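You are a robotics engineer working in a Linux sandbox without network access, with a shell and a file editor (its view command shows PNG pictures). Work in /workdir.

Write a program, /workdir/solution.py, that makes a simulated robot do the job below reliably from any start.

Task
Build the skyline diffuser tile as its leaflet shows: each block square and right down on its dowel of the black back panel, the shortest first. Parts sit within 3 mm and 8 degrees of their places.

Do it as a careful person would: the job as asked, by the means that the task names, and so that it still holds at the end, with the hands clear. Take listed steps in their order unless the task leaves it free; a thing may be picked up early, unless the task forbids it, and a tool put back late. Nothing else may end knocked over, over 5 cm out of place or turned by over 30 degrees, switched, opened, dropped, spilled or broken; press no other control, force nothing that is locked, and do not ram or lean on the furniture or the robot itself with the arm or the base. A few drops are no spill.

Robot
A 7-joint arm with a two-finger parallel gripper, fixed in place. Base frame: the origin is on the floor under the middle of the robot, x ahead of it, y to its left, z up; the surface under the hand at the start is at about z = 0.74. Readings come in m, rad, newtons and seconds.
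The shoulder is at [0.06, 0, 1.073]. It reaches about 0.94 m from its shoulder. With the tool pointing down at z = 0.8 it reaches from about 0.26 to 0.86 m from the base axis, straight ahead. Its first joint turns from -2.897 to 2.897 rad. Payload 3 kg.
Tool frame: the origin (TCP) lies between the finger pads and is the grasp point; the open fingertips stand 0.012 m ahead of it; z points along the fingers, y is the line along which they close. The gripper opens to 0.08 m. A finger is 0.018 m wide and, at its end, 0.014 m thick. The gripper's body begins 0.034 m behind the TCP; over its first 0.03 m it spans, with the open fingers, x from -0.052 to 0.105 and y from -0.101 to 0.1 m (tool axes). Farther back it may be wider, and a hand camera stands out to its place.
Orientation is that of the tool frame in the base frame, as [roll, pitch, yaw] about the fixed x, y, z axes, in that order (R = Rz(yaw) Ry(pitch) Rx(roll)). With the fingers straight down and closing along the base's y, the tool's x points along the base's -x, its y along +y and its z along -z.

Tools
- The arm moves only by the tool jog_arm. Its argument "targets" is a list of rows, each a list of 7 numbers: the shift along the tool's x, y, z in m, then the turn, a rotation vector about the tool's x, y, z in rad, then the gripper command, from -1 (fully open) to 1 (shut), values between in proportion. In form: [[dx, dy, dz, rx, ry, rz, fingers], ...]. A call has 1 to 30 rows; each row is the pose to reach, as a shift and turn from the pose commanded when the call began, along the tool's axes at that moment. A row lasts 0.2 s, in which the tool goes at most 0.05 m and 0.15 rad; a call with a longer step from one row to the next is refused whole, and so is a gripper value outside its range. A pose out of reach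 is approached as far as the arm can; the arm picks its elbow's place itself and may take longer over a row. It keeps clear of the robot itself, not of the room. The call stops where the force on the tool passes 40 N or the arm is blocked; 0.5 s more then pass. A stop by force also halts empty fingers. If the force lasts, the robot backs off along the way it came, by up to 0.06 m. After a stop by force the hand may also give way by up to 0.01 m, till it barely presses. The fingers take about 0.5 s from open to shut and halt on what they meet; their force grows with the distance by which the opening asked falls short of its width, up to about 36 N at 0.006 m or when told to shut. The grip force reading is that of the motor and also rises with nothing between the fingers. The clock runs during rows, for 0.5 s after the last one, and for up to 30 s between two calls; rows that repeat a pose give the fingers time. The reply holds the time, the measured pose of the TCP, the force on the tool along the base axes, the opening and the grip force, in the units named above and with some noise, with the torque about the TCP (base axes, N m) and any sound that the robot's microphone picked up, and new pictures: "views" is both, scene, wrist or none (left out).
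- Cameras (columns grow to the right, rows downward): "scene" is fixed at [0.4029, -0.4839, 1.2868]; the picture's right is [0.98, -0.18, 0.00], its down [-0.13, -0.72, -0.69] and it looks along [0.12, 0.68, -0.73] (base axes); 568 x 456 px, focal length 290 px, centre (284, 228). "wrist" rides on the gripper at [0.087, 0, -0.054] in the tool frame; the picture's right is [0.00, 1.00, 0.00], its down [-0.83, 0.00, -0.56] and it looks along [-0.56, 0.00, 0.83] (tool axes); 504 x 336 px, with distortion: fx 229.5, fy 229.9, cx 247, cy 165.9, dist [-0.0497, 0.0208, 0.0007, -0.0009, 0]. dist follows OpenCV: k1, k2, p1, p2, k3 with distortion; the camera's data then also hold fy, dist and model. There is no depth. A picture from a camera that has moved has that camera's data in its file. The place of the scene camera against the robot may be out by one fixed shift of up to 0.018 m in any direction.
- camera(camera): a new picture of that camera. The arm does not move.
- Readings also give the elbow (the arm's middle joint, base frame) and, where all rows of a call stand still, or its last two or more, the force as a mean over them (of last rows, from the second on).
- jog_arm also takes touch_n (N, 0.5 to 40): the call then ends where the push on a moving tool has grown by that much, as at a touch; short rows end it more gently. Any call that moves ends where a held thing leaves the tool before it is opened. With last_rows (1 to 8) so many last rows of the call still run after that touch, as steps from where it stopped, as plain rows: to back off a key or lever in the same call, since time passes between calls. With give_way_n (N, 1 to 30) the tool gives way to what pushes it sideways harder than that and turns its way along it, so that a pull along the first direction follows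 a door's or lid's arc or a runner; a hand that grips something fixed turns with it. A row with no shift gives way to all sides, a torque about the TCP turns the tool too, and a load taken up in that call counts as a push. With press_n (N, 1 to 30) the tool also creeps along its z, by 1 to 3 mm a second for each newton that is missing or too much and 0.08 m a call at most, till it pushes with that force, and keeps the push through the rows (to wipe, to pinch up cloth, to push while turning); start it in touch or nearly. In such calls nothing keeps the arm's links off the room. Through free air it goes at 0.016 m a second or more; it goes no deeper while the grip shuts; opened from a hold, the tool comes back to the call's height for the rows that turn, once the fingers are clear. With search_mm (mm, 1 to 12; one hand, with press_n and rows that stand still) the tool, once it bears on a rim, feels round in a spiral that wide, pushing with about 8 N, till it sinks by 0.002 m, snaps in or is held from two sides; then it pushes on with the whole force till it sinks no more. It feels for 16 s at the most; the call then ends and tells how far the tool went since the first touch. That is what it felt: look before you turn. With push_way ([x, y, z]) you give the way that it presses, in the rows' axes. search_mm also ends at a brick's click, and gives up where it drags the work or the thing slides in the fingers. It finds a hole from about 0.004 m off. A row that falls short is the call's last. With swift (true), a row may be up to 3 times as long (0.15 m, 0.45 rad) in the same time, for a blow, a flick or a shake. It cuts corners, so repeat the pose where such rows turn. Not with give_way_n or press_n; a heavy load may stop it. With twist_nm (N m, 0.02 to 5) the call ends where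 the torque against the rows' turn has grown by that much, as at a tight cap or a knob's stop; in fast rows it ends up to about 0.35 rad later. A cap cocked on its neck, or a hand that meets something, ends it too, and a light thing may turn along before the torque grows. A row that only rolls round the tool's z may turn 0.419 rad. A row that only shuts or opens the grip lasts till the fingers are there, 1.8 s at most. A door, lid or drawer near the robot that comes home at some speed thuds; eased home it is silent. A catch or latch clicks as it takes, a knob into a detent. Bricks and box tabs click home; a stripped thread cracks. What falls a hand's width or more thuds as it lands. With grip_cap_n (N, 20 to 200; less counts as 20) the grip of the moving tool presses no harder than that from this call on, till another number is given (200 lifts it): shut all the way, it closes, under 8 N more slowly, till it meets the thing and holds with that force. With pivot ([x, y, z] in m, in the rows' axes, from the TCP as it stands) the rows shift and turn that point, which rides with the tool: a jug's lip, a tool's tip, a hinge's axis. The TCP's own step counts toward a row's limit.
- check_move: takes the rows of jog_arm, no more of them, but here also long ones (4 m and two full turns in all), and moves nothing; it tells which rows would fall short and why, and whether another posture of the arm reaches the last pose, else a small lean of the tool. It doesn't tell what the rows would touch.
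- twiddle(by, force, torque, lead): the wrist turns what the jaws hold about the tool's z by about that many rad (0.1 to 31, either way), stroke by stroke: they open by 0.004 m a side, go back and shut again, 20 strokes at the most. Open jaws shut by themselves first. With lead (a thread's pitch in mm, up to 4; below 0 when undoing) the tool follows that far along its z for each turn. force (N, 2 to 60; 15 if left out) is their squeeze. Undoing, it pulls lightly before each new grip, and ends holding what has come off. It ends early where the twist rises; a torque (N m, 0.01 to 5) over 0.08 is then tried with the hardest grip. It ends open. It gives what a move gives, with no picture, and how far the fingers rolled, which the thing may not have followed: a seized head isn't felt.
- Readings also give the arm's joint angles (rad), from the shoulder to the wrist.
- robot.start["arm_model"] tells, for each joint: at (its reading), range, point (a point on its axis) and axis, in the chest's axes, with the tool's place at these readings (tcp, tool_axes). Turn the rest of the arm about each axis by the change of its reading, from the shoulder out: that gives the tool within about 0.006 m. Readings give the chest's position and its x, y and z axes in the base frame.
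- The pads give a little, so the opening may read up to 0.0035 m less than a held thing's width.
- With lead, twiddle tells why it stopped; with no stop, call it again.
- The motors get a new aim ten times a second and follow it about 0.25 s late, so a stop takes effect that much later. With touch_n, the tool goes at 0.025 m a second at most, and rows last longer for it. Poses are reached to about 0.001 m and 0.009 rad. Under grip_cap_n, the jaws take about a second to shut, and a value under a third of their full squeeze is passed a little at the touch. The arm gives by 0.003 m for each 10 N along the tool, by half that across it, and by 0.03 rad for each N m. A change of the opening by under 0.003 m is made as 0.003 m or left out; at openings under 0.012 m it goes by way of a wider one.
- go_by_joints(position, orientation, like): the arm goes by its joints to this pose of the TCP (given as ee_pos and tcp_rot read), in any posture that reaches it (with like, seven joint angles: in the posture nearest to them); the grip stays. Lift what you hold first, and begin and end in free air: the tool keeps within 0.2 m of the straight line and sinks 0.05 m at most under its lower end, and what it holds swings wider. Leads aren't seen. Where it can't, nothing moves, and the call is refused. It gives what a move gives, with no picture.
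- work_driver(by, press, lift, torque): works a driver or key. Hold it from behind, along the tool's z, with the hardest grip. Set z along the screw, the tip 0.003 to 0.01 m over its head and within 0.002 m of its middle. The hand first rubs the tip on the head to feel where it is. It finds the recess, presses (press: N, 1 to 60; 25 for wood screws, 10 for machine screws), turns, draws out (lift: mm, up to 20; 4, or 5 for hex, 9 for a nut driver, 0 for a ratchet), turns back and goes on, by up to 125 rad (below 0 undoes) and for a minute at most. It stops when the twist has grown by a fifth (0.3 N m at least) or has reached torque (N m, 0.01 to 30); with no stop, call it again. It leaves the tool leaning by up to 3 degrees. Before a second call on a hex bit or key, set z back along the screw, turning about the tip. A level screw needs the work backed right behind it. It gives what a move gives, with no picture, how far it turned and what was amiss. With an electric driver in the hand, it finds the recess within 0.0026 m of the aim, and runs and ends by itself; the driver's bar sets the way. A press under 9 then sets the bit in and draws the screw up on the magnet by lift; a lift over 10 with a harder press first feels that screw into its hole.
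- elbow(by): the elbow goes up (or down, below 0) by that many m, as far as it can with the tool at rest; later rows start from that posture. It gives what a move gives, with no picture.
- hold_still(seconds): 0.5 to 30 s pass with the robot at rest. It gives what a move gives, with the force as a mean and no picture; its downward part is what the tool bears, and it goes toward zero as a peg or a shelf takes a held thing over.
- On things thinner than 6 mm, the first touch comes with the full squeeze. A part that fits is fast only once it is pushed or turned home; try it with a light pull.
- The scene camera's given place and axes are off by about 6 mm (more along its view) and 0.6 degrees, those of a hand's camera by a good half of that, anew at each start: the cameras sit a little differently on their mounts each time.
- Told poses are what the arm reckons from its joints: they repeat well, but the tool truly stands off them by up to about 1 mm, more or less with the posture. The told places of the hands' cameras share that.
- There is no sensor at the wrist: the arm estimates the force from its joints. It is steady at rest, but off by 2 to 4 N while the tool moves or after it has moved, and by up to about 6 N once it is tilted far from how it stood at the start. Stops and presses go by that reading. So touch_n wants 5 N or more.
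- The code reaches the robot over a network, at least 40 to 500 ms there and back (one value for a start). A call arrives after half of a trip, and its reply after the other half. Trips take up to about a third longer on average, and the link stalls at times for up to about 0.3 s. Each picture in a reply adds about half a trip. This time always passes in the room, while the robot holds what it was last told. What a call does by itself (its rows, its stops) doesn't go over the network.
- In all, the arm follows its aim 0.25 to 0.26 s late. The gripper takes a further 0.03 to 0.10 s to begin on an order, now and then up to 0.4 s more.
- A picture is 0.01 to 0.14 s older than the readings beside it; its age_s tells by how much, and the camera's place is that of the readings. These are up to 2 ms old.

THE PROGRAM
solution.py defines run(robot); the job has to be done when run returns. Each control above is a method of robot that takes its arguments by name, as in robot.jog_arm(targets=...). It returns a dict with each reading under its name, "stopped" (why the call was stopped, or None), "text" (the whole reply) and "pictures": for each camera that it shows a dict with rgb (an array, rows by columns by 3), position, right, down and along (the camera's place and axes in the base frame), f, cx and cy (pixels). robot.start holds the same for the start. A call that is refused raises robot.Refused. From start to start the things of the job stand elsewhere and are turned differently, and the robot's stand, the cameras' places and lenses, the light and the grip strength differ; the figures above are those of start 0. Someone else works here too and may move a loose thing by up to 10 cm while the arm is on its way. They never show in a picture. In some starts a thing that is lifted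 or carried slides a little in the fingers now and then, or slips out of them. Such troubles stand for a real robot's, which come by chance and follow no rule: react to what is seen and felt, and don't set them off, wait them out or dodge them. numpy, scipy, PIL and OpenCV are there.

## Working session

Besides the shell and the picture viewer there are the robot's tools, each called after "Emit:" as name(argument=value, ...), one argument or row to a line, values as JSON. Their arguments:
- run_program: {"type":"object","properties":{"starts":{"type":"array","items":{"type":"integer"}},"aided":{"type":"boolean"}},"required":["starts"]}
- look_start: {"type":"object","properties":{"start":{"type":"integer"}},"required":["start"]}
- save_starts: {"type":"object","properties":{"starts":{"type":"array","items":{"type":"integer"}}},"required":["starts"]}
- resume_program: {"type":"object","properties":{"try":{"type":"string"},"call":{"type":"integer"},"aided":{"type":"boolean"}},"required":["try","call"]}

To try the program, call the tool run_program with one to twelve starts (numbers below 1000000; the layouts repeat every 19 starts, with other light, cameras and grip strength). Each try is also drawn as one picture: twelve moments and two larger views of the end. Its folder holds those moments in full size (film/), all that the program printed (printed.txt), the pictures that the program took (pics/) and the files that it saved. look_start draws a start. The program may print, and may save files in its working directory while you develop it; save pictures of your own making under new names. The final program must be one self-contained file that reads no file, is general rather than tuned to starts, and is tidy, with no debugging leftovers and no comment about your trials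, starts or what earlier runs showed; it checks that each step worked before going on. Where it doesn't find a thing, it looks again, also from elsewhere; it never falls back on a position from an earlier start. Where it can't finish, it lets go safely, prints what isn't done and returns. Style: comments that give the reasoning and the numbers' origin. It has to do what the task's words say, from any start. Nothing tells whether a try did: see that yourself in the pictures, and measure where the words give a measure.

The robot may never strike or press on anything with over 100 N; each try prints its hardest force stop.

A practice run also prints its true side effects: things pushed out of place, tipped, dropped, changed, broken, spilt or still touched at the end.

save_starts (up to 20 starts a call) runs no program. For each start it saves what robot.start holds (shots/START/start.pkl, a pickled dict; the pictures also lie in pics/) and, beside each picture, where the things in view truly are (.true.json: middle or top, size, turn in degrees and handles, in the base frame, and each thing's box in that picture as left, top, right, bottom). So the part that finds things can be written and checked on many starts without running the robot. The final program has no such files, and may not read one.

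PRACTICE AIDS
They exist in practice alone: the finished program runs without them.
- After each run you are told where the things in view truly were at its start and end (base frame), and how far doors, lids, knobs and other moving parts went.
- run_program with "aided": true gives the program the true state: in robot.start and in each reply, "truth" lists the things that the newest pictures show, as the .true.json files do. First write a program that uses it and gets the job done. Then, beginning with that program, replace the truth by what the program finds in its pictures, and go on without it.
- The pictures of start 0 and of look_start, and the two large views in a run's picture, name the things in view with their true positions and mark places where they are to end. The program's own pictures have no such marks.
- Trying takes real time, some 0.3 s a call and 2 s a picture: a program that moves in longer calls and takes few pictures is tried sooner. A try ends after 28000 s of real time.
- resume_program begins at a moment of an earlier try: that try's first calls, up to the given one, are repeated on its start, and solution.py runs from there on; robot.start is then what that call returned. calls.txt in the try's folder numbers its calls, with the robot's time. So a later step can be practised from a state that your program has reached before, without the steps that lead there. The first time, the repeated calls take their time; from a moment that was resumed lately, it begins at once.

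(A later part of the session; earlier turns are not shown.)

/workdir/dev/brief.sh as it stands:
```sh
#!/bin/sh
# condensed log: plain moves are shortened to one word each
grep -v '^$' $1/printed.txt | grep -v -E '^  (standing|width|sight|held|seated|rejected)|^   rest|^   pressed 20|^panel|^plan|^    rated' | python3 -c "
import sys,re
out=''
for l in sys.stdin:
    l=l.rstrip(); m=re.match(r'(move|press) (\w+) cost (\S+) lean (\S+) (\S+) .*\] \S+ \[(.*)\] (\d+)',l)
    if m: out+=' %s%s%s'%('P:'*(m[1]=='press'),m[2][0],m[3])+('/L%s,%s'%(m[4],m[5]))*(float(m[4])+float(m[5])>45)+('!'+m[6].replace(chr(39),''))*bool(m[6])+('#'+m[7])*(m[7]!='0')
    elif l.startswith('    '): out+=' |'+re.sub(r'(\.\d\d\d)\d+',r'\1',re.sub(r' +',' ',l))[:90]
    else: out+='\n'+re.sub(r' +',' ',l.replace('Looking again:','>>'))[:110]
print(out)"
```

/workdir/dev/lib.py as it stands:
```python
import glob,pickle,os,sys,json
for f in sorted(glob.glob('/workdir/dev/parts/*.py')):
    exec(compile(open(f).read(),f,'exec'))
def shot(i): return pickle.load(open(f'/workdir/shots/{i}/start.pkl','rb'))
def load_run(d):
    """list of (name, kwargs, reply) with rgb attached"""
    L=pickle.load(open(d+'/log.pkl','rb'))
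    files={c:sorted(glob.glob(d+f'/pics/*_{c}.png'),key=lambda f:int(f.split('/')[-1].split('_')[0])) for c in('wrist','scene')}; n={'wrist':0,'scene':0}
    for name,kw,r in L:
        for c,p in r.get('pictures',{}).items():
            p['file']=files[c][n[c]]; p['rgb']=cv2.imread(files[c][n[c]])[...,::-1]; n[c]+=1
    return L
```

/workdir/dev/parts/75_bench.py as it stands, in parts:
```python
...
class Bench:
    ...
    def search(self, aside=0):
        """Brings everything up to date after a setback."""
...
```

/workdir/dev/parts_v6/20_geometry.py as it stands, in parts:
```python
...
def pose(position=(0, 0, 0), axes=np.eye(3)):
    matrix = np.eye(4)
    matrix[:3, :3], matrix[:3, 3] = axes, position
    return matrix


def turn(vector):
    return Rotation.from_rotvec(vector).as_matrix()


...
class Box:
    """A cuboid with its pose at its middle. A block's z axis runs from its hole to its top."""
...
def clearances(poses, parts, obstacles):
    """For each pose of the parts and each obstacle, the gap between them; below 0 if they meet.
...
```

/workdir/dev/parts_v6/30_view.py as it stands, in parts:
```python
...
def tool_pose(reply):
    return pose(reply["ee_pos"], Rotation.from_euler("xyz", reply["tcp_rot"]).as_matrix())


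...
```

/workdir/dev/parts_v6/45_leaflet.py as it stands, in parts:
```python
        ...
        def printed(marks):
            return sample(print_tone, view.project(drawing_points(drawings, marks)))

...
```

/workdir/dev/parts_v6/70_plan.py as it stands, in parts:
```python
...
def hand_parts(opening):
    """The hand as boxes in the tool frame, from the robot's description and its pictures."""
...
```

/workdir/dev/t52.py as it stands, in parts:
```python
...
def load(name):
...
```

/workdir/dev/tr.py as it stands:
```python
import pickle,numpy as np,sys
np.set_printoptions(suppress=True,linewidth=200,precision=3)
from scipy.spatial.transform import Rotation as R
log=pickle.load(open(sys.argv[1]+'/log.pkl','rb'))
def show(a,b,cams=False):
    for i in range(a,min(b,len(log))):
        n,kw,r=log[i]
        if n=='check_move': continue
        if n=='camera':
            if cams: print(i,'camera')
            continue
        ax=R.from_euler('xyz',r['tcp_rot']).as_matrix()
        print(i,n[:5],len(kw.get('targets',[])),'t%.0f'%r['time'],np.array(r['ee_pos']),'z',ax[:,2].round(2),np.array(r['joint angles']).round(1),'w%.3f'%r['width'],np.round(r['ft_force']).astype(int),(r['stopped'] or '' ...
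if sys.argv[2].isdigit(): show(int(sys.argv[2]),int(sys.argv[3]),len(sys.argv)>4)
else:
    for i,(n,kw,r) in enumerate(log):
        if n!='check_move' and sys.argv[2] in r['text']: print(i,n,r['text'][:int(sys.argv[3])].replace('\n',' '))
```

```bash
cd /workdir/dev; ./brief.sh ../runs/025_start2007 | cut -c1-400 | head -80; cat t40.py; cat wrap.py
```

```text
 w4.0 w22.2!brown b1.9
 examine brown [ 0.38 -0.246 0.784] 4 | tumbled 0.61 | holes None 0.031 | found brown [ 0.380 -0.243 0.784] [-0.01 0. 1. ] 0.61 w6.2 o1.2
>> the orange block is not where it was.
 examine orange [ 0.625 -0.142 0.762] 4 | holes None 0.049 | found orange [ 0.624 -0.141 0.761] [-0. 0. 1.] 0.71 o1.8 o3.0
>> the block slipped out of the fingers.
 examine orange [ 0.627 -0.276 0.762] 4 | tumbled 0.5 | holes 0.117 0.538 | found orange [ 0.628 -0.277 0.760] [ 0.82 0.57 -0. ] 0.5 o30.5!grey g3.0
>> the block slipped out of the fingers.
 examine grey [0.696 0.313 0.76 ] 4 | tumbled -0.01
 examine grey [ 0.54 -0.05 0.76] 4 | tumbled -0.03
 examine grey [0.567 0.115 0.76 ] 4 | tumbled -0.01
 examine grey [0.442 0.227 0.74 ] 4 | tumbled -0.02
 examine grey [ 0.684 -0.452 0.76 ] 1
 examine grey [0.888 0.31 0.76 ] 1 o13.6
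 examine orange [ 0.501 -0.185 0.766] 4 | holes 1.030 0.063 | found orange [ 0.499 -0.190 0.76 ] [ 0.39 0.92 -0. ] 0.74 o7.3/L40,33
 slid? [-2.1, 0.6, -0.0, 0.6, 8.4, -0.6] share 0.80
 examine orange [ 0.531 -0.245 0.766] 4 | holes None 0.036 | found orange [ 0.537 -0.234 0.761] [-0. 0. 1.] 0.73 o1.1
>> the block slipped out of the fingers.
 examine orange [ 0.527 -0.218 0.762] 4 | holes 0.671 0.118 | found orange [ 0.526 -0.219 0.76 ] [-0.29 0.96 -0. ] 0.66
 examine grey [0.696 0.313 0.76 ] 4 | tumbled 0.01
 examine grey [ 0.501 -0.05 0.76 ] 4 | tumbled -0.01
 examine grey [0.567 0.115 0.76 ] 4 | tumbled -0.02
 examine grey [0.442 0.227 0.74 ] 4 | tumbled -0.04
 examine grey [0.888 0.31 0.76 ] 1 o8.1/L20,53
 examine orange [ 0.532 -0.246 0.766] 4 | holes None 0.043 | found orange [ 0.534 -0.256 0.761] [-0. 0. 1.] 0.72 o1.5
>> the block slipped out of the fingers.
 examine orange [ 0.554 -0.364 0.762] 4 | tumbled 0.57 | holes 0.091 0.356 | found orange [ 0.553 -0.365 0.76 ] [ 0.99 -0.14 -0. ] 0.6
 examine grey [0.696 0.313 0.76 ] 4 | tumbled 0.02
 examine grey [0.567 0.115 0.76 ] 4 | tumbled -0.02
 examine grey [ 0.501 -0.05 0.76 ] 4 | tumbled -0.01
 examine grey [0.442 0.227 0.74 ] 4 | tumbled -0.04
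 examine grey [0.879 0.31 0.76 ] 1 o8.3
 examine orange [ 0.501 -0.185 0.76 ] 4 | holes 0.120 0.566 | found orange [ 0.500 -0.185 0.76 ] [ 0.92 -0.39 0. ] 0.77 o6.9/L40,33
 examine orange [ 0.53 -0.246 0.766] 4 | holes None 0.044 | found orange [ 0.533 -0.24 0.761] [0. 0. 1.] 0.65 o2.4 t0.7 t2.9 g4.1
 examine grey [ 0.507 -0.05 0.76 ] 4 | tumbled -0.02
 examine grey [ 0.573 -0.053 0.76 ] 4 | tumbled -0.01
 examine grey [0.573 0.067 0.76 ] 4 | tumbled -0.02
 examine grey [0.321 0.191 0.74 ] 4 | tumbled 0.01
 examine grey [ 0.687 -0.353 0.76 ] 2 | tumbled 0.05
 examine grey [ 0.498 -0.044 0.76 ] 4 | tumbled -0.02
 examine grey [0.846 0.337 0.76 ] 1
 examine grey [0.321 0.191 0.74 ] 4 | tumbled 0.02
 examine grey [ 0.54 -0.053 0.76 ] 4 | tumbled -0.02
 examine grey [0.531 0.112 0.76 ] 4 | tumbled -0.03
 examine grey [0.57 0.061 0.76 ] 4 | tumbled -0.03
 examine grey [0.423 0.343 0.76 ] 4 | tumbled -0.0
 examine grey [ 0.498 -0.062 0.76 ] 4 | tumbled -0.02
 examine grey [ 0.258 -0.068 0.76 ] 1
 examine grey [ 0.546 -0.053 0.76 ] 4 | tumbled -0.02
 examine grey [0.321 0.191 0.74 ] 4 | tumbled 0.0
 examine grey [0.567 0.076 0.76 ] 4 | tumbled -0.02
Stopping: the next grey block cannot be found.
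Not done: the brown block is missing from place 5 from the left in the front row.
Not done: the brown block is missing from place 2 from the left in the back row.
Not done: the grey block is missing from place 5 from the left in the back row.
7 of 10 blocks are on their dowels.
from lib import *
import lib
L=load_run('/workdir/runs/023_start7')
yaw=np.radians(-42+90)
foot=np.array([.625,.647,.74])-.0965*turn(yaw*UP)[:,0]
true=Box(pose(foot,turn(yaw*UP)@turn([0,LEAFLET_LEAN,0]))@pose(LEAFLET*(.5,0,.5)),LEAFLET)
prev=None
for i,(n,kw,r) in enumerate(L[:110]):
    if n=='jog_arm' and prev is not None:
        rows=np.array(kw['targets']); P=np.array([prev@pose(x[:3],turn(x[3:6])) for x in rows])
        g=np.array([clearances(P,[p],[true])[:,0] for p in hand_parts(r['width'])[:3]])
        if g.min()<.03: print(i,round(r['time']),'part',np.unravel_index(g.argmin(),g.shape),(g.min(1)*1000).round(0),np.round(r['ft_force'],1))
    if 'ee_pos' in r and n!='check_move': prev=tool_pose(r)
views=[View({**L[i-1][2],**[x[2] for x in L[:i] if 'ee_pos' in x[2] and x[0]!='check_move'][-1],**r}) for i,(n,kw,r) in enumerate(L[:40]) if n=='camera']
import re
txt=open('/workdir/runs/023_start7/printed.txt').read()
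print(txt.strip().split('\n')[0])
m=re.search(r'panel \[(.*)\] (\S+)',txt); panel=Panel(pose(np.array(m[1].split(),float),turn(float(m[2])*UP)))
for v in views[:4]:
    q=read_leaflet(v,panel)
    if q: print((apply(np.linalg.inv(true.at),q[1].centre)*1000).round(0), np.degrees(difference(true.at,q[1].at)[5]))


_run = run
def run(robot):
    import pickle, traceback
    log = []
    start = dict(robot.start)
    if 'scene' not in start.get('pictures', {}):
        start.update(robot.jog_arm(targets=[[0, 0, -0.02, 0, 0, 0, -1]] * 3, views='both'))
    def keep(name, kw, r):
        q = {k: v for k, v in r.items() if k not in ('scene', 'wrist')}
        q['pictures'] = {c: {a: b for a, b in p.items() if a != 'rgb'} for c, p in r.get('pictures', {}).items()}
        log.append((name, kw, q))
    class Proxy:
        Refused = robot.Refused
        def __getattr__(self, name):
            def call(**kw):
                r = getattr(robot, name)(**kw)
                keep(name, kw, r)
                return r
            return call
    Proxy.start = start
    keep('start', {}, start)
    try:
        _run(Proxy())
    except Exception:
        traceback.print_exc(file=__import__('sys').stdout)
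    pickle.dump(log, open('log.pkl', 'wb'))
    print('\n' * 3000)
```

```bash
cd /workdir/dev; python3 tr.py ../runs/025_start2007 "left the tool" 700; ls ../runs/025_start2007; ls ../runs | tail -15
```

```text
190 jog_arm time: 336.5 ee_pos: [0.5787, -0.0563, 0.8833] tcp_rot: [-3.136, 0.173, -2.108] ft_force: [-0.4, -2.0, -1.0] moment: [0.33, -0.13, 0.2] width: 0.0 grasp_force: 29.0 joint angles: [-0.56, 0.229, 0.422, 2.375, 0.136, 0.49, -1.3] elbow: [0.2011, -0.048, 1.3639] joints allow a turn about the tool's z of: [3.491, -3.142] chest position: [-0.0, -0.0, 1.073] chest axes: [[1.0, 0.0, 0.0], [0.0, 1.0, 0.0001], [0.0, -0.0001, 1.0]] stopped in row 17: the held thing left the tool; the commanded pose is now the measured one
236 jog_arm time: 414.8 ee_pos: [0.4418, 0.2265, 0.9132] tcp_rot: [-3.14, 0.003, -1.833] ft_force: [-0.6, -1.9, -0.6] moment: [0.2, -0.2, -0.06] width: 0.0 grasp_force: 30.3 joint angles: [0.241, -0.035, 0.297, 2.581, 0.023, 0.592, -0.789] elbow: [0.12, 0.04, 1.3921] joints allow a turn about the tool's z of: [2.793, -2.793] chest position: [-0.0001, 0.0001, 1.073] chest axes: [[1.0, 0.0, 0.0001], [0.0, 1.0, 0.0], [-0.0001, 0.0, 1.0]] heard: thud, thud stopped in row 8: the held thing left the tool; the commanded pose is now the measured one
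438 jog_arm time: 797.4 ee_pos: [0.5373, -0.2343, 0.8756] tcp_rot: [-3.138, 0.002, 2.651] ft_force: [-0.8, 0.2, -1.0] moment: [0.02, -0.14, -0.11] width: 0.0 grasp_force: 30.6 joint angles: [-0.576, 0.265, 0.119, 2.29, -0.061, 0.586, 0.079] elbow: [0.201, -0.08, 1.3561] joints allow a turn about the tool's z of: [2.094, -4.363] chest position: [-0.0, 0.0001, 1.073] chest axes: [[1.0, 0.0, 0.0], [0.0, 1.0, 0.0], [0.0, 0.0, 1.0]] stopped in row 5: the held thing left the tool; the commanded pose is now the measured one
609 jog_arm time: 1121.4 ee_pos: [0.5345, -0.2567, 0.883] tcp_rot: [3.14, -0.175, 1.868] ft_force: [0.3, 0.9, -1.9] moment: [-0.09, 0.03, -0.01] width: 0.0 grasp_force: 30.7 joint angles: [-0.567, 0.312, 0.045, 2.159, 0.148, 0.803, 0.641] elbow: [0.21, -0.0909, 1.348] joints allow a turn about the tool's z of: [1.571, -5.061] chest position: [-0.0, 0.0001, 1.073] chest axes: [[1.0, 0.0, 0.0], [0.0, 1.0, 0.0], [0.0, 0.0, 1.0]] stopped in row 6: the held thing left the tool; the commanded pose is now the measured one
calls.txt
film
film.png
log.pkl
pics
printed.txt
solution.py
024_start2009
024_start2010
024_start2011
025_start2007
025_start3000
025_start3001
025_start3002
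025_start3003
025_start3004
025_start3005
025_start3006
025_start3007
025_start3008
025_start3009
025_start3010
```

```bash
cd /workdir/dev; python3 tr.py ../runs/025_start2007 222 240; python3 - <<'E'
import pickle,numpy as np
from lib import *
L=pickle.load(open('../runs/025_start2007/log.pkl','rb'))
for i in (235,236):
    n,kw,r=L[i]
    prev=[x[2] for x in L[:i] if 'ee_pos' in x[2] and x[0]!='check_move'][-1]
    P=[tool_pose(prev)@pose(x[:3],turn(x[3:6])) for x in np.array(kw['targets'])]
    print(i,np.round([p[:3,3] for p in P],3).tolist())
E
grep -n -E "^move|^panel" ../runs/025_start2007/printed.txt | head -12
```

```text
225 jog_a 3 t394 [ 0.63  -0.202  0.877] z [-0.   -0.15 -0.99] [ 0.1  0.5 -0.4  2.   0.   0.6  1.3] w0.068 [-1 -1  0]  
226 jog_a 16 t397 [ 0.546 -0.314  0.893] z [-0.  0. -1.] [-0.4  0.3 -0.2  2.1  0.1  0.7  0.1] w0.068 [ 1  0 -1]  
228 jog_a 3 t399 [ 0.546 -0.314  0.893] z [-0.  0. -1.] [-0.4  0.3 -0.2  2.1  0.1  0.7  0. ] w0.068 [2 0 0]  
229 jog_a 3 t402 [ 0.547 -0.315  0.84 ] z [-0.  0. -1.] [-0.4  0.5 -0.2  2.1  0.2  0.6  0. ] w0.068 [ 0 -1  1]  
231 jog_a 3 t404 [ 0.546 -0.315  0.839] z [ 0.01  0.   -1.  ] [-0.4  0.5 -0.2  2.1  0.2  0.6  0. ] w0.068 [0 0 0]  
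232 jog_a 2 t406 [ 0.546 -0.314  0.803] z [ 0.01  0.   -1.  ] [-0.4  0.5 -0.2  2.1  0.2  0.5 -0. ] w0.068 [ 0 -1  1]  
234 jog_a 3 t408 [ 0.546 -0.314  0.803] z [ 0.01  0.   -1.  ] [-0.4  0.5 -0.2  2.1  0.2  0.5 -0. ] w0.040 [ 0 -1  0]  
235 jog_a 20 t413 [0.473 0.061 0.913] z [ 0.    0.01 -1.  ] [ 0.  -0.1  0.1  2.7  0.   0.6 -0.6] w0.040 [ 1 -2 -1]  
236 jog_a 15 t415 [0.442 0.227 0.913] z [ 0.  0. -1.] [ 0.2 -0.   0.3  2.6  0.   0.6 -0.8] w0.000 [-1 -2 -1] stopped in row 8: the held thing left th 
237 jog_a 3 t416 [0.442 0.227 0.913] z [ 0.  0. -1.] [ 0.2 -0.   0.3  2.6  0.   0.6 -0.8] w0.051 [ 0 -2 -1]  
238 jog_a 3 t418 [0.442 0.227 0.913] z [ 0.  0. -1.] [ 0.2 -0.   0.3  2.6  0.   0.6 -0.8] w0.051 [ 0 -2 -1]  
235 [[0.546, -0.314, 0.815], [0.546, -0.314, 0.842], [0.546, -0.314, 0.875], [0.546, -0.314, 0.902], [0.546, -0.315, 0.913], [0.545, -0.312, 0.913], [0.544, -0.304, 0.913], [0.541, -0.291, 0.913], [0.538, -0.274, 0.914], [0.534, -0.253, 0.914], [0.529, -0.229, 0.914], [0.524, -0.202, 0.914], [0.518, -0.172, 0.914], [0.512, -0.141, 0.914], [0.506, -0.108, 0.914], [0.499, -0.075, 0.914], [0.493, -0.04, 0.914], [0.486, -0.006, 0.914], [0.479, 0.027, 0.914], [0.473, 0.06, 0.915]]
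236 [[0.467, 0.092, 0.913], [0.462, 0.122, 0.913], [0.456, 0.149, 0.914], [0.452, 0.173, 0.914], [0.448, 0.194, 0.914], [0.444, 0.211, 0.914], [0.442, 0.224, 0.914], [0.44, 0.232, 0.914], [0.44, 0.234, 0.914], [0.44, 0.234, 0.901], [0.44, 0.235, 0.874], [0.44, 0.235, 0.846], [0.44, 0.235, 0.834], [0.44, 0.235, 0.834], [0.44, 0.235, 0.834]]
1:panel [0.5407 0.0348 0.754 ] 0.0002 0.99
13:move white cost 4.0 lean 0 0 twist 74 76 [0.    0.    0.015] 0.068 [] 0
22:move white cost 22.2 lean 0 0 twist -56 86 [0.    0.    0.015] 0.068 ['brown'] 0
23:move brown cost 1.9 lean 0 0 twist 18 -45 [0.    0.    0.034] 0.068 [] 0
34:move white cost 6.2 lean 0 0 twist -56 86 [0.    0.    0.015] 0.068 [] 0
43:move orange cost 1.2 lean 0 0 twist -70 81 [0.    0.    0.011] 0.068 [] 0
54:move orange cost 1.8 lean 10 10 twist -50 -99 [0.    0.    0.011] 0.068 [] 0
63:move orange cost 3.0 lean 10 10 twist 6 92 [0.    0.01  0.011] 0.068 [] 0
78:move orange cost 30.5 lean 30 11 twist 61 90 [ 0.     0.01  -0.003] 0.068 ['grey'] 0
79:move grey cost 3.0 lean 0 0 twist -8 45 [0.    0.    0.026] 0.068 [] 0
102:move orange cost 13.6 lean 30 11 twist 61 90 [ 0.     0.01  -0.003] 0.068 [] 0
112:move orange cost 7.3 lean 40 33 twist 90 -91 [-0.01   0.     0.003] 0.068 [] 0
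```

View /workdir/runs/025_start2007/film.png

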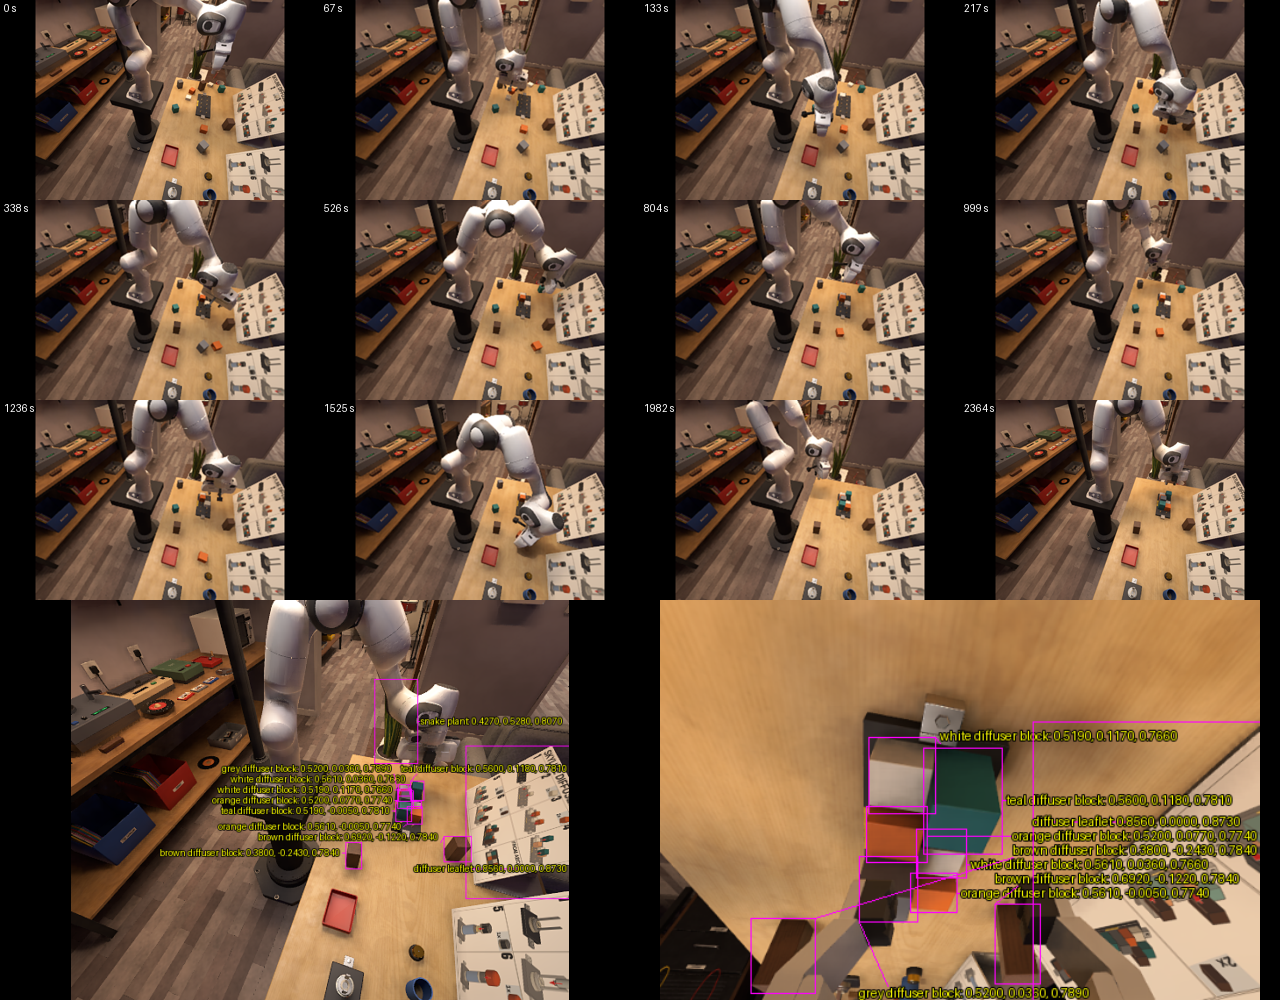

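```bash
cd /workdir/dev; cat > t70.py <<'E'
# where do slipped blocks end, relative to the hand at the slip?
import glob,re,pickle,os,numpy as np
np.set_printoptions(suppress=True,precision=3,linewidth=200)
D=[]
for d in sorted(glob.glob('../runs/02[1-9]_*')):
    if not os.path.exists(d+'/log.pkl'): continue
    L=pickle.load(open(d+'/log.pkl','rb'))
    txt=open(d+'/printed.txt').read()
    m=re.search(r'panel \[(.*)\] (\S+)',txt)
    if not m: continue
    c=np.array(m[1].split(),float); yaw=float(m[2]); R=np.array([[np.cos(yaw),np.sin(yaw)],[-np.sin(yaw),np.cos(yaw)]])
    slips=[(i,r) for i,(n,kw,r) in enumerate(L) if n=='jog_arm' and 'left the tool' in r['text']]
    parts=txt.split('the block slipped out of the fingers')
    if len(parts)-1!=len(slips): print(d,'mismatch',len(parts)-1,len(slips)); continue
    for k,(i,r) in enumerate(slips):
        col=re.findall(r'\nmove (\w+)',''.join(parts[:k+1]))[-1]
        seg=parts[k+1].split('\nmove')[0]
        f=re.search(r'found %s \[(.*?)\] \[(.*?)\]'%col,seg)
        h=np.array(r['ee_pos']); hp=R@(h-c)[:2]
        if f:
            p=np.array(f[1].split(),float); D.append(np.linalg.norm((p-h)[:2]))
            print(d[8:],col,'hand',hp,'z %.2f'%h[2],'to',R@(p-c)[:2],'d %.2f'%D[-1])
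        else: print(d[8:],col,'hand',hp,'z %.2f'%h[2],'NOT FOUND')
print(len(D),np.percentile(D,[25,50,75,90,100]))
E
python3 t70.py
```

```text
021_start1008 white hand [-0.066  0.026] z 0.88 to [-0.092  0.001] d 0.04
021_start1022 white hand [-0.021  0.082] z 0.82 to [-0.021  0.083] d 0.00
021_start1022 orange hand [-0.007 -0.229] z 0.89 to [ 0.016 -0.349] d 0.12
021_start1022 teal hand [0.122 0.215] z 0.88 to [0.121 0.216] d 0.00
../runs/022_start12 mismatch 4 0
../runs/022_start18 mismatch 8 4
../runs/022_start2 mismatch 4 0
../runs/022_start3 mismatch 5 3
../runs/022_start7 mismatch 3 1
../runs/022_start9 mismatch 6 4
../runs/023_start10 mismatch 4 0
../runs/023_start15 mismatch 4 0
../runs/023_start16 mismatch 4 0
../runs/023_start3 mismatch 7 3
../runs/023_start4 mismatch 4 1
../runs/023_start7 mismatch 4 1
024_start2005 white hand [0.049 0.183] z 0.88 to [0.057 0.193] d 0.01
024_start2006 teal hand [0.121 0.089] z 0.89 to [0.121 0.088] d 0.00
024_start2008 orange hand [-0.008 -0.02 ] z 0.89 to [-0.152 -0.047] d 0.15
024_start2009 teal hand [-0.079 -0.118] z 0.90 to [-0.164 -0.252] d 0.16
024_start2009 grey hand [ 0.076 -0.169] z 0.91 to [ 0.16  -0.179] d 0.08
024_start2009 grey hand [-0.009 -0.372] z 0.87 to [-0.012 -0.358] d 0.01
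025_start2007 orange hand [ 0.038 -0.091] z 0.88 to [ 0.087 -0.312] d 0.23
025_start2007 grey hand [-0.099  0.192] z 0.91 NOT FOUND
025_start2007 orange hand [-0.003 -0.269] z 0.88 to [-0.014 -0.254] d 0.02
025_start2007 orange hand [-0.006 -0.291] z 0.88 to [ 0.013 -0.4  ] d 0.11
025_start3000 white hand [0.043 0.116] z 0.88 to [0.146 0.16 ] d 0.11
025_start3000 white hand [-0.188 -0.148] z 0.88 to [-0.207 -0.142] d 0.02
025_start3000 white hand [0.078 0.194] z 0.88 to [0.085 0.144] d 0.05
025_start3000 orange hand [-0.121 -0.229] z 0.89 to [-0.135 -0.247] d 0.02
025_start3000 orange hand [-0.134 -0.246] z 0.88 to [-0.131 -0.244] d 0.00
025_start3000 orange hand [-0.131 -0.244] z 0.87 to [-0.13  -0.244] d 0.00
025_start3000 teal hand [-0.071 -0.191] z 0.90 to [ 0.023 -0.16 ] d 0.10
025_start3003 orange hand [-0.001 -0.336] z 0.88 to [ 0.015 -0.333] d 0.02
025_start3003 orange hand [ 0.025 -0.324] z 0.88 to [ 0.038 -0.302] d 0.03
025_start3003 teal hand [-0.032 -0.072] z 0.90 to [-0.068 -0.181] d 0.11
025_start3004 white hand [-0.114 -0.058] z 0.88 to [-0.082  0.014] d 0.08
025_start3004 brown hand [ 0.128 -0.117] z 0.93 to [ 0.174 -0.093] d 0.05
025_start3004 brown hand [ 0.008 -0.263] z 0.89 to [ 0.01  -0.287] d 0.02
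025_start3004 brown hand [ 0.016 -0.109] z 0.94 to [ 0.038 -0.232] d 0.13
025_start3006 white hand [-0.098  0.014] z 0.87 to [-0.081 -0.093] d 0.11
025_start3006 teal hand [-0.056 -0.218] z 0.90 to [-0.034 -0.159] d 0.06
025_start3006 white hand [ 0.002 -0.033] z 0.88 to [ 0.037 -0.151] d 0.12
025_start3006 orange hand [ 0.173 -0.193] z 0.87 to [ 0.172 -0.193] d 0.00
025_start3006 grey hand [-0.13  -0.005] z 0.91 to [-0.109  0.023] d 0.04
025_start3007 white hand [0.011 0.238] z 0.87 to [0.016 0.248] d 0.01
025_start3007 teal hand [0.072 0.157] z 0.90 to [-0.     0.194] d 0.08
025_start3007 white hand [-0.067  0.206] z 0.87 to [0.084 0.193] d 0.15
025_start3008 orange hand [-0.09  -0.304] z 0.88 to [-0.086 -0.315] d 0.01
025_start3008 grey hand [ 0.002 -0.079] z 0.91 to [ 0.059 -0.156] d 0.10
025_start3008 grey hand [ 0.041 -0.175] z 0.91 to [ 0.168 -0.052] d 0.18
38 [0.015 0.051 0.112 0.148 0.227]
```

```bash
cd /workdir/dev; for s in 3000 3004 3006; do echo "== $s"; ./brief.sh ../runs/025_start$s | cut -c1-260; done
```

```text
== 3000
 w5.7
>> the block slipped out of the fingers.
 examine white [0.687 0.295 0.754] 4 | tumbled 0.44 | holes None 0.033 | found white [0.686 0.294 0.754 ] [-0. 0. 1.] 0.54 w23.3!brown b2.7
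 examine brown [0.441 0.335 0.784] 4 | tumbled 0.54 | holes None 0.031 | found brown [0.440 0.333 0.784] [-0.01 -0.01 1. ] 0.54 w7.4 w22.1!teal t2.7
 examine teal [ 0.531 -0.236 0.769] 4 | holes None 0.026 | found teal [ 0.53 -0.235 0.769 ] [-0. 0. 1.] 0.78 w6.1
>> the block slipped out of the fingers.
 examine white [ 0.339 -0.002 0.76 ] 4 | tumbled 0.46 | holes 0.806 None | found white [ 0.333 -0.007 0.76 ] [-0.81 0.58 -0. ] 0.5 w19.6
 slid? [-1.6, -0.9, -0.1, 0.8, 10.6, -0.7] share 0.91
 examine white [0.59 0.335 0.762] 4 | holes 0.497 0.030 | found white [0.584 0.331 0.76 ] [0.85 0.53 0. ] 0.65 w30.4/L40,28!teal t5.6
 examine teal [ 0.47 -0.056 0.769] 4 | holes None 0.036 | found teal [ 0.469 -0.056 0.769 ] [-0. 0. 1.] 0.83 w11.8/L40,28
>> the block slipped out of the fingers.
 unwound [ 0.6 -0.5 0. 2.4 -0. 1.2 0.1]
 examine white [0.627 0.277 0.76 ] 4 | tumbled 0.51 | holes 0.017 0.254 | found white [0.625 0.277 0.76 ] [ 0.12 -0.99 -0. ] 0.55 w10.8/L20,48
 examine white [0.621 0.334 0.757] 4 | holes None 0.009 | found white [0.621 0.334 0.754 ] [-0. 0. 1.] 0.63 w3.6 o1.4 o2.8
>> the block slipped out of the fingers.
 examine orange [ 0.406 -0.112 0.762] 4 | holes None 0.028 | found orange [ 0.406 -0.112 0.761] [-0. 0. 1.] 0.71 o3.6
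>> the block slipped out of the fingers.
 examine orange [ 0.41 -0.11 0.762] 4 | holes None 0.029 | found orange [ 0.409 -0.110 0.761] [-0. 0. 1.] 0.76 o3.9
>> the block slipped out of the fingers.
 examine orange [ 0.411 -0.11 0.762] 4 | holes None 0.024 | found orange [ 0.410 -0.110 0.761] [-0. 0. 1.] 0.74 o6.0/L30,30 t0.6 t0.6
>> the block slipped out of the fingers.
 examine teal [ 0.558 -0.032 0.76 ] 4 | holes 0.589 0.065 | found teal [ 0.563 -0.025 0.76 ] [ 0.78 0.62 -0. ] 0.62 t30.9!grey g1.7
 examine grey [ 0.531 -0.266 0.776] 4 | holes None 0.030 | found grey [ 0.529 -0.265 0.776] [-0. 0. 1.] 0.69 t15.8
 examine teal [ 0.41 -0.146 0.76 ] 4 | holes 0.938 0.043 | found teal [ 0.409 -0.148 0.76 ] [0.38 0.93 0. ] 0.74 t7.4/L40,36
 slid? [-1.9, 0.5, -0.1, -1.0, -15.9, 2.0] share 0.75
 examine teal [ 0.44 -0.116 0.772] 0
>> the teal block is not seen where it was left.
 unwound [-0.4 -0.5 0. 2.4 0. 1.3 -0.1]
 examine teal [ 0.443 -0.108 0.769] 4 | holes None 0.028 | found teal [ 0.442 -0.108 0.769 ] [-0. 0. 1.] 0.84 t0.9 g0.8 g2.1 b0.7 b0.8
10 of 10 blocks are on their dowels.
== 3004
 w6.5
>> the block slipped out of the fingers.
 examine white [0.372 0.354 0.76 ] 4 | tumbled 0.57 | holes 0.385 0.027 | found white [0.360 0.357 0.768] [-0.57 -0.82 -0.01] 0.57 P:w4.4
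 examine white [0.395 0.297 0.769] 4 | holes 0.022 0.328 | found white [0.369 0.342 0.76 ] [-0.79 -0.62 -0. ] 0.62 w43.8/L20,48!orange, brown b2.0
 examine brown [0.219 0.443 0.784] 4 | holes None 0.023 | found brown [0.219 0.442 0.784 ] [-0. 0. 1.] 0.71 w27.8/L20,48!orange o5.7
 examine orange [0.52 0.474 0.761] 4 | holes None 0.016 | found orange [0.520 0.473 0.761] [-0. 0. 1.] 0.82 w10.7/L20,48
 examine white [0.34 0.295 0.758] 4 | holes None 0.008 | found white [0.334 0.288 0.754 ] [-0. -0. 1.] 0.65 w3.8 w4.0 o1.2 o1.9 t0.5 t0.6
>> the teal block is not where it was.
 examine teal [0.455 0.559 0.769] 4 | holes None 0.032 | found teal [0.454 0.558 0.769 ] [-0. 0. 1.] 0.73 t2.0 g1.3 g4.2 b0.6 b0.5
>> the block slipped out of the fingers.
 examine brown [0.912 0.432 0.76 ] 0
 examine brown [0.639 0.486 0.76 ] 3 | tumbled 0.62 | holes None 0.168 | found brown [0.616 0.462 0.76 ] [0.6 0.8 0. ] 0.62 b12.8
 examine brown [0.61 0.203 0.76 ] 4 | tumbled 0.45 | holes 0.027 0.716 | found brown [0.608 0.201 0.760] [0.4 0.91 0.01] 0.45 b8.1/L40,40
>> the block slipped out of the fingers.
 examine brown [0.663 0.228 0.76 ] 4 | tumbled 0.44 | holes 0.136 0.086 | found brown [0.638 0.209 0.76 ] [0.71 0.71 0. ] 0.47 b8.3/L30,50
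 examine brown [0.64 0.204 0.785] 4 | holes None 0.022 | found brown [0.636 0.211 0.784 ] [-0. 0. 1.] 0.73 b0.8
>> the block slipped out of the fingers.
 examine brown [0.915 0.432 0.76 ] 0
 examine brown [0.639 0.249 0.76 ] 4 | tumbled 0.55 | holes 0.354 0.056 | found brown [0.619 0.268 0.760] [ 0.62 -0.79 -0. ] 0.55 b8.6/L40,50
 examine brown [0.669 0.144 0.785] 4 | holes None 0.024 | found brown [0.668 0.145 0.784 ] [-0. 0. 1.] 0.74 b1.1
10 of 10 blocks are on their dowels.
== 3006
 w21.7!brown b2.2
 examine brown [0.38 0.286 0.784] 4 | tumbled 0.54 | holes 0.029 None | found brown [0.380 0.284 0.784] [ 0. -0. 1.] 0.54 w4.2 w6.5
>> the block slipped out of the fingers.
 examine white [ 0.459 -0.008 0.754] 4 | tumbled 0.42 | holes None 1.177 | found white [ 0.458 -0.008 0.754 ] [ 0. -0. -1.] 0.47 w41.1/L20,56!teal t2.6
>> the block slipped out of the fingers.
 examine teal [ 0.499 -0.081 0.76 ] 4 | holes 0.697 None | found teal [ 0.505 -0.073 0.76 ] [0.7 0.72 0. ] 0.61 t28.3/L40,36!brown b2.4
 examine brown [0.649 0.285 0.784] 4 | tumbled 0.55 | holes 0.025 None | found brown [0.648 0.284 0.784] [-0. 0. 1.] 0.55 t12.3/L40,36
 examine teal [ 0.53 -0.285 0.772] 4 | holes None 0.024 | found teal [ 0.534 -0.278 0.769] [-0. 0. 1.] 0.66 w35.9/L20,56!grey g2.4
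 examine grey [ 0.619 -0.105 0.776] 4 | holes None 0.011 | found grey [ 0.618 -0.104 0.776] [0. 0. 1.] 0.66 w19.9/L20,56
 examine white [ 0.41 -0.194 0.761] 4 | tumbled 0.54 | holes 0.011 0.309 | found white [ 0.411 -0.190 0.76 ] [-0.49 -0.87 -0. ] 0.54 w7.8/L20,48
 examine white [ 0.409 -0.194 0.757] 4 | tumbled 0.47 | holes None 0.015 | found white [ 0.406 -0.198 0.754 ] [-0. 0. 1.] 0.55 w3.8
>> the block slipped out of the fingers.
 unwound [ 0.1 -0.5 0. 2.4 0. 1.3 0. ]
 examine white [ 0.581 -0.071 0.754] 4
 gone? grey [ 0.618 -0.105 0.777] 0.18 3.35 | tumbled 0.38 | holes 0.825 0.034 | found white [ 0.576 -0.065 0.76 ] [-0.29 0.96 -0. ] 0.43
 examine grey [ 0.646 -0.117 0.76 ] 4 | tumbled 0.49 | holes 0.020 None | found grey [ 0.627 -0.104 0.777] [-0.01 0. 1. ] 0.49 w26.1/L10,58!grey g2.9
 examine grey [ 0.589 -0.195 0.777] 4 | tumbled 0.58 | holes None 0.024 | found grey [ 0.588 -0.194 0.776] [-0. 0. 1.] 0.59 w10.1/L10,58
 examine white [ 0.409 -0.194 0.759] 4 | tumbled 0.49 | holes None 0.011 | found white [ 0.409 -0.194 0.754 ] [-0. 0. 1.] 0.55 w3.9 o2.2
>> the block slipped out of the fingers.
 examine orange [ 0.712 -0.108 0.762] 4 | tumbled 0.55 | holes None 0.023 | found orange [ 0.711 -0.108 0.761] [-0. -0. 1.] 0.56 o2.3 o3.5 t0.6 t3.8 g0.8 g1.5
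>> the block slipped out of the fingers.
 examine grey [0.412 0.102 0.76 ] 4 | holes 0.146 0.062 | found grey [0.431 0.108 0.76 ] [0.92 0.4 0. ] 0.69 g12.4
 examine grey [ 0.53 -0.195 0.76 ] 4 | tumbled 0.66 | holes 0.180 0.015 | found grey [ 0.529 -0.193 0.760] [ 0.38 -0.92 0. ] 0.66 g7.5/L40,39
 examine grey [ 0.529 -0.194 0.779] 4 | tumbled 0.65 | holes 0.015 None | found grey [ 0.532 -0.188 0.777] [-0.01 0.01 1. ] 0.65 g0.6 b0.7 b0.8
10 of 10 blocks are on their dowels.
```

```bash
cd /workdir/dev; cat lib.py | head -50; python3 - <<'E'
import json,glob
for f in sorted(glob.glob('../shots/12/*.true.json')+glob.glob('../shots/12/pics/*.true.json'))[:1]:
    d=json.load(open(f))
    for t in (d if isinstance(d,list) else d.get('things',d)):
        print(str(t)[:200])
E
```

```text
import glob,pickle,os,sys,json
for f in sorted(glob.glob('/workdir/dev/parts/*.py')):
    exec(compile(open(f).read(),f,'exec'))
def shot(i): return pickle.load(open(f'/workdir/shots/{i}/start.pkl','rb'))
def load_run(d):
    """list of (name, kwargs, reply) with rgb attached"""
    L=pickle.load(open(d+'/log.pkl','rb'))
    files={c:sorted(glob.glob(d+f'/pics/*_{c}.png'),key=lambda f:int(f.split('/')[-1].split('_')[0])) for c in('wrist','scene')}; n={'wrist':0,'scene':0}
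    for name,kw,r in L:
        for c,p in r.get('pictures',{}).items():
            p['file']=files[c][n[c]]; p['rgb']=cv2.imread(files[c][n[c]])[...,::-1]; n[c]+=1
    return L
{'name': 'white diffuser block', 'centre': [0.582, 0.291, 0.754], 'size': [0.04, 0.04, 0.028], 'yaw': 153.0, 'tilt': 0, 'foot_top_z': [0.74, 0.768], 'box': [231, 204, 244, 215]}
{'name': 'white diffuser block', 'centre': [0.415, 0.07, 0.754], 'size': [0.04, 0.04, 0.028], 'yaw': -95.0, 'tilt': 0, 'foot_top_z': [0.74, 0.768], 'box': [196, 244, 211, 260]}
{'name': 'orange diffuser block', 'centre': [0.549, -0.189, 0.762], 'size': [0.04, 0.04, 0.043], 'yaw': 178.0, 'tilt': 0, 'foot_top_z': [0.74, 0.783], 'box': [260, 284, 280, 310]}
{'name': 'orange diffuser block', 'centre': [0.434, 0.152, 0.762], 'size': [0.04, 0.04, 0.043], 'yaw': -118.0, 'tilt': 0, 'foot_top_z': [0.74, 0.783], 'box': [197, 227, 214, 244]}
{'name': 'teal diffuser block', 'centre': [0.67, 0.243, 0.769], 'size': [0.04, 0.04, 0.058], 'yaw': -75.0, 'tilt': 0, 'foot_top_z': [0.74, 0.798], 'box': [255, 198, 269, 218]}
{'name': 'teal diffuser block', 'centre': [0.339, -0.083, 0.769], 'size': [0.04, 0.04, 0.058], 'yaw': -147.0, 'tilt': 0, 'foot_top_z': [0.74, 0.798], 'box': [169, 274, 195, 304]}
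{'name': 'grey diffuser block', 'centre': [0.545, -0.314, 0.777], 'size': [0.04, 0.04, 0.073], 'yaw': -40.0, 'tilt': 0, 'foot_top_z': [0.74, 0.813], 'box': [276, 314, 299, 353]}
{'name': 'grey diffuser block', 'centre': [0.32, 0.191, 0.777], 'size': [0.04, 0.04, 0.073], 'yaw': -57.0, 'tilt': 0, 'foot_top_z': [0.74, 0.813], 'box': [158, 219, 180, 246]}
{'name': 'brown diffuser block', 'centre': [0.692, -0.122, 0.784], 'size': [0.04, 0.04, 0.088], 'yaw': 14.0, 'tilt': 0, 'foot_top_z': [0.74, 0.828], 'box': [298, 244, 319, 278]}
{'name': 'brown diffuser block', 'centre': [0.506, 0.217, 0.784], 'size': [0.04, 0.04, 0.088], 'yaw': 43.0, 'tilt': 0, 'foot_top_z': [0.74, 0.828], 'box': [212, 202, 230, 230]}
{'name': 'red scrap tray', 'centre': [0.38, -0.405, 0.752], 'size': [0.1, 0.08, 0.025], 'yaw': -90.0, 'tilt': 0, 'foot_top_z': [0.74, 0.765], 'box': [196, 376, 252, 456]}
```

```bash
cd /workdir/dev; python3 - <<'E'
import json,glob
seen={}
for f in sorted(glob.glob('../shots/*/*.true.json')+glob.glob('../shots/*/pics/*.true.json')):
    d=json.load(open(f))
    for t in (d if isinstance(d,list) else d.get('things',d)):
        if 'block' not in t['name'] and 'dowel' not in t['name']:
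            seen.setdefault(t['name'],{})[f.split('/')[2]]=t
for k,v in seen.items():
    t=list(v.values())[0]
    print(k,len(v),t.get('size'),t.get('foot_top_z'))
for s,t in sorted(seen.get('snake plant',{}).items(),key=lambda e:int(e[0]))[:20]: print(s,t['centre'],t['size'],t['foot_top_z'],t['yaw'], [x[s]['centre'] for n,x in seen.items() if 'panel' in n and s in x])
E
cat > t71.py <<'E'
from lib import *
L=pickle.load(open(sys.argv[1]+'/log.pkl','rb'))
px,py=map(float,sys.argv[2:4])
plant=Box(pose((px,py,0.8)),(0.17,0.17,0.5))
prev=None
for i,(n,kw,r) in enumerate(L):
    if n=='jog_arm' and prev is not None:
        rows=np.array(kw['targets']); P=np.array([prev@pose(x[:3],turn(x[3:6])) for x in rows])
        g=np.array([clearances(P,[p],[plant])[:,0] for p in hand_parts(r['width'])[:3]])
        if g.min()<.02: print(i,round(r['time']),'part',np.unravel_index(g.argmin(),g.shape)[0],(g.min(1)*1000).round(0),np.round(r['ee_pos'],2),np.round(r['ft_force'],1))
    if 'ee_pos' in r and n!='check_move': prev=tool_pose(r)
E
python3 t71.py ../runs/025_start2007 0.44 0.49
```

```text
red scrap tray 18 [0.1, 0.08, 0.025] [0.74, 0.765]
microphone capsule 11 [0.035, 0.035, 0.026] [0.74, 0.766]
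microphone sleeve 8 [0.042, 0.042, 0.06] [0.74, 0.8]
diffuser leaflet 5 [0.42, 0.193, 0.265] [0.74, 1.005]
snake plant 1 [0.168, 0.168, 0.5] [0.55, 1.05]
31 [0.44, 0.49, 0.8] [0.168, 0.168, 0.5] [0.55, 1.05] 180.0 []
658 1212 part 1 [24.  4. 17.] [0.64 0.36 0.88] [ 0.4 -0.1 -0.8]
662 1223 part 1 [28.  4. 14.] [0.64 0.26 0.88] [-0.3 -0.1 -0.4]
1160 2159 part 0 [-62.  10. -55.] [0.48 0.35 0.89] [ 0.1 -0.1  1.6]
1161 2162 part 0 [-102.  -11.  -87.] [0.48 0.39 0.88] [ 0.6 -0.1  1.3]
1164 2167 part 0 [-102.  -11.  -85.] [0.47 0.28 0.88] [0.3 2.  0.7]
1165 2168 part 0 [ 19. 143.  25.] [0.47 0.28 0.88] [0.3 2.1 0.8]
1168 2173 part 0 [ 19. 137.  20.] [0.37 0.29 0.88] [ 0.9  0.3 -0.4]
1169 2174 part 2 [ 23. 137.  20.] [0.37 0.29 0.88] [ 0.8  0.3 -0.3]
1172 2179 part 0 [-69. -24. -62.] [0.39 0.37 0.89] [ 1.3 -0.5 -0.1]
1173 2181 part 0 [-69. -25. -62.] [0.39 0.37 0.89] [0.6 0.6 0.3]
1176 2190 part 0 [-69. -24. -62.] [0.47 0.17 0.89] [ 0.4  2.3 -0.1]
```

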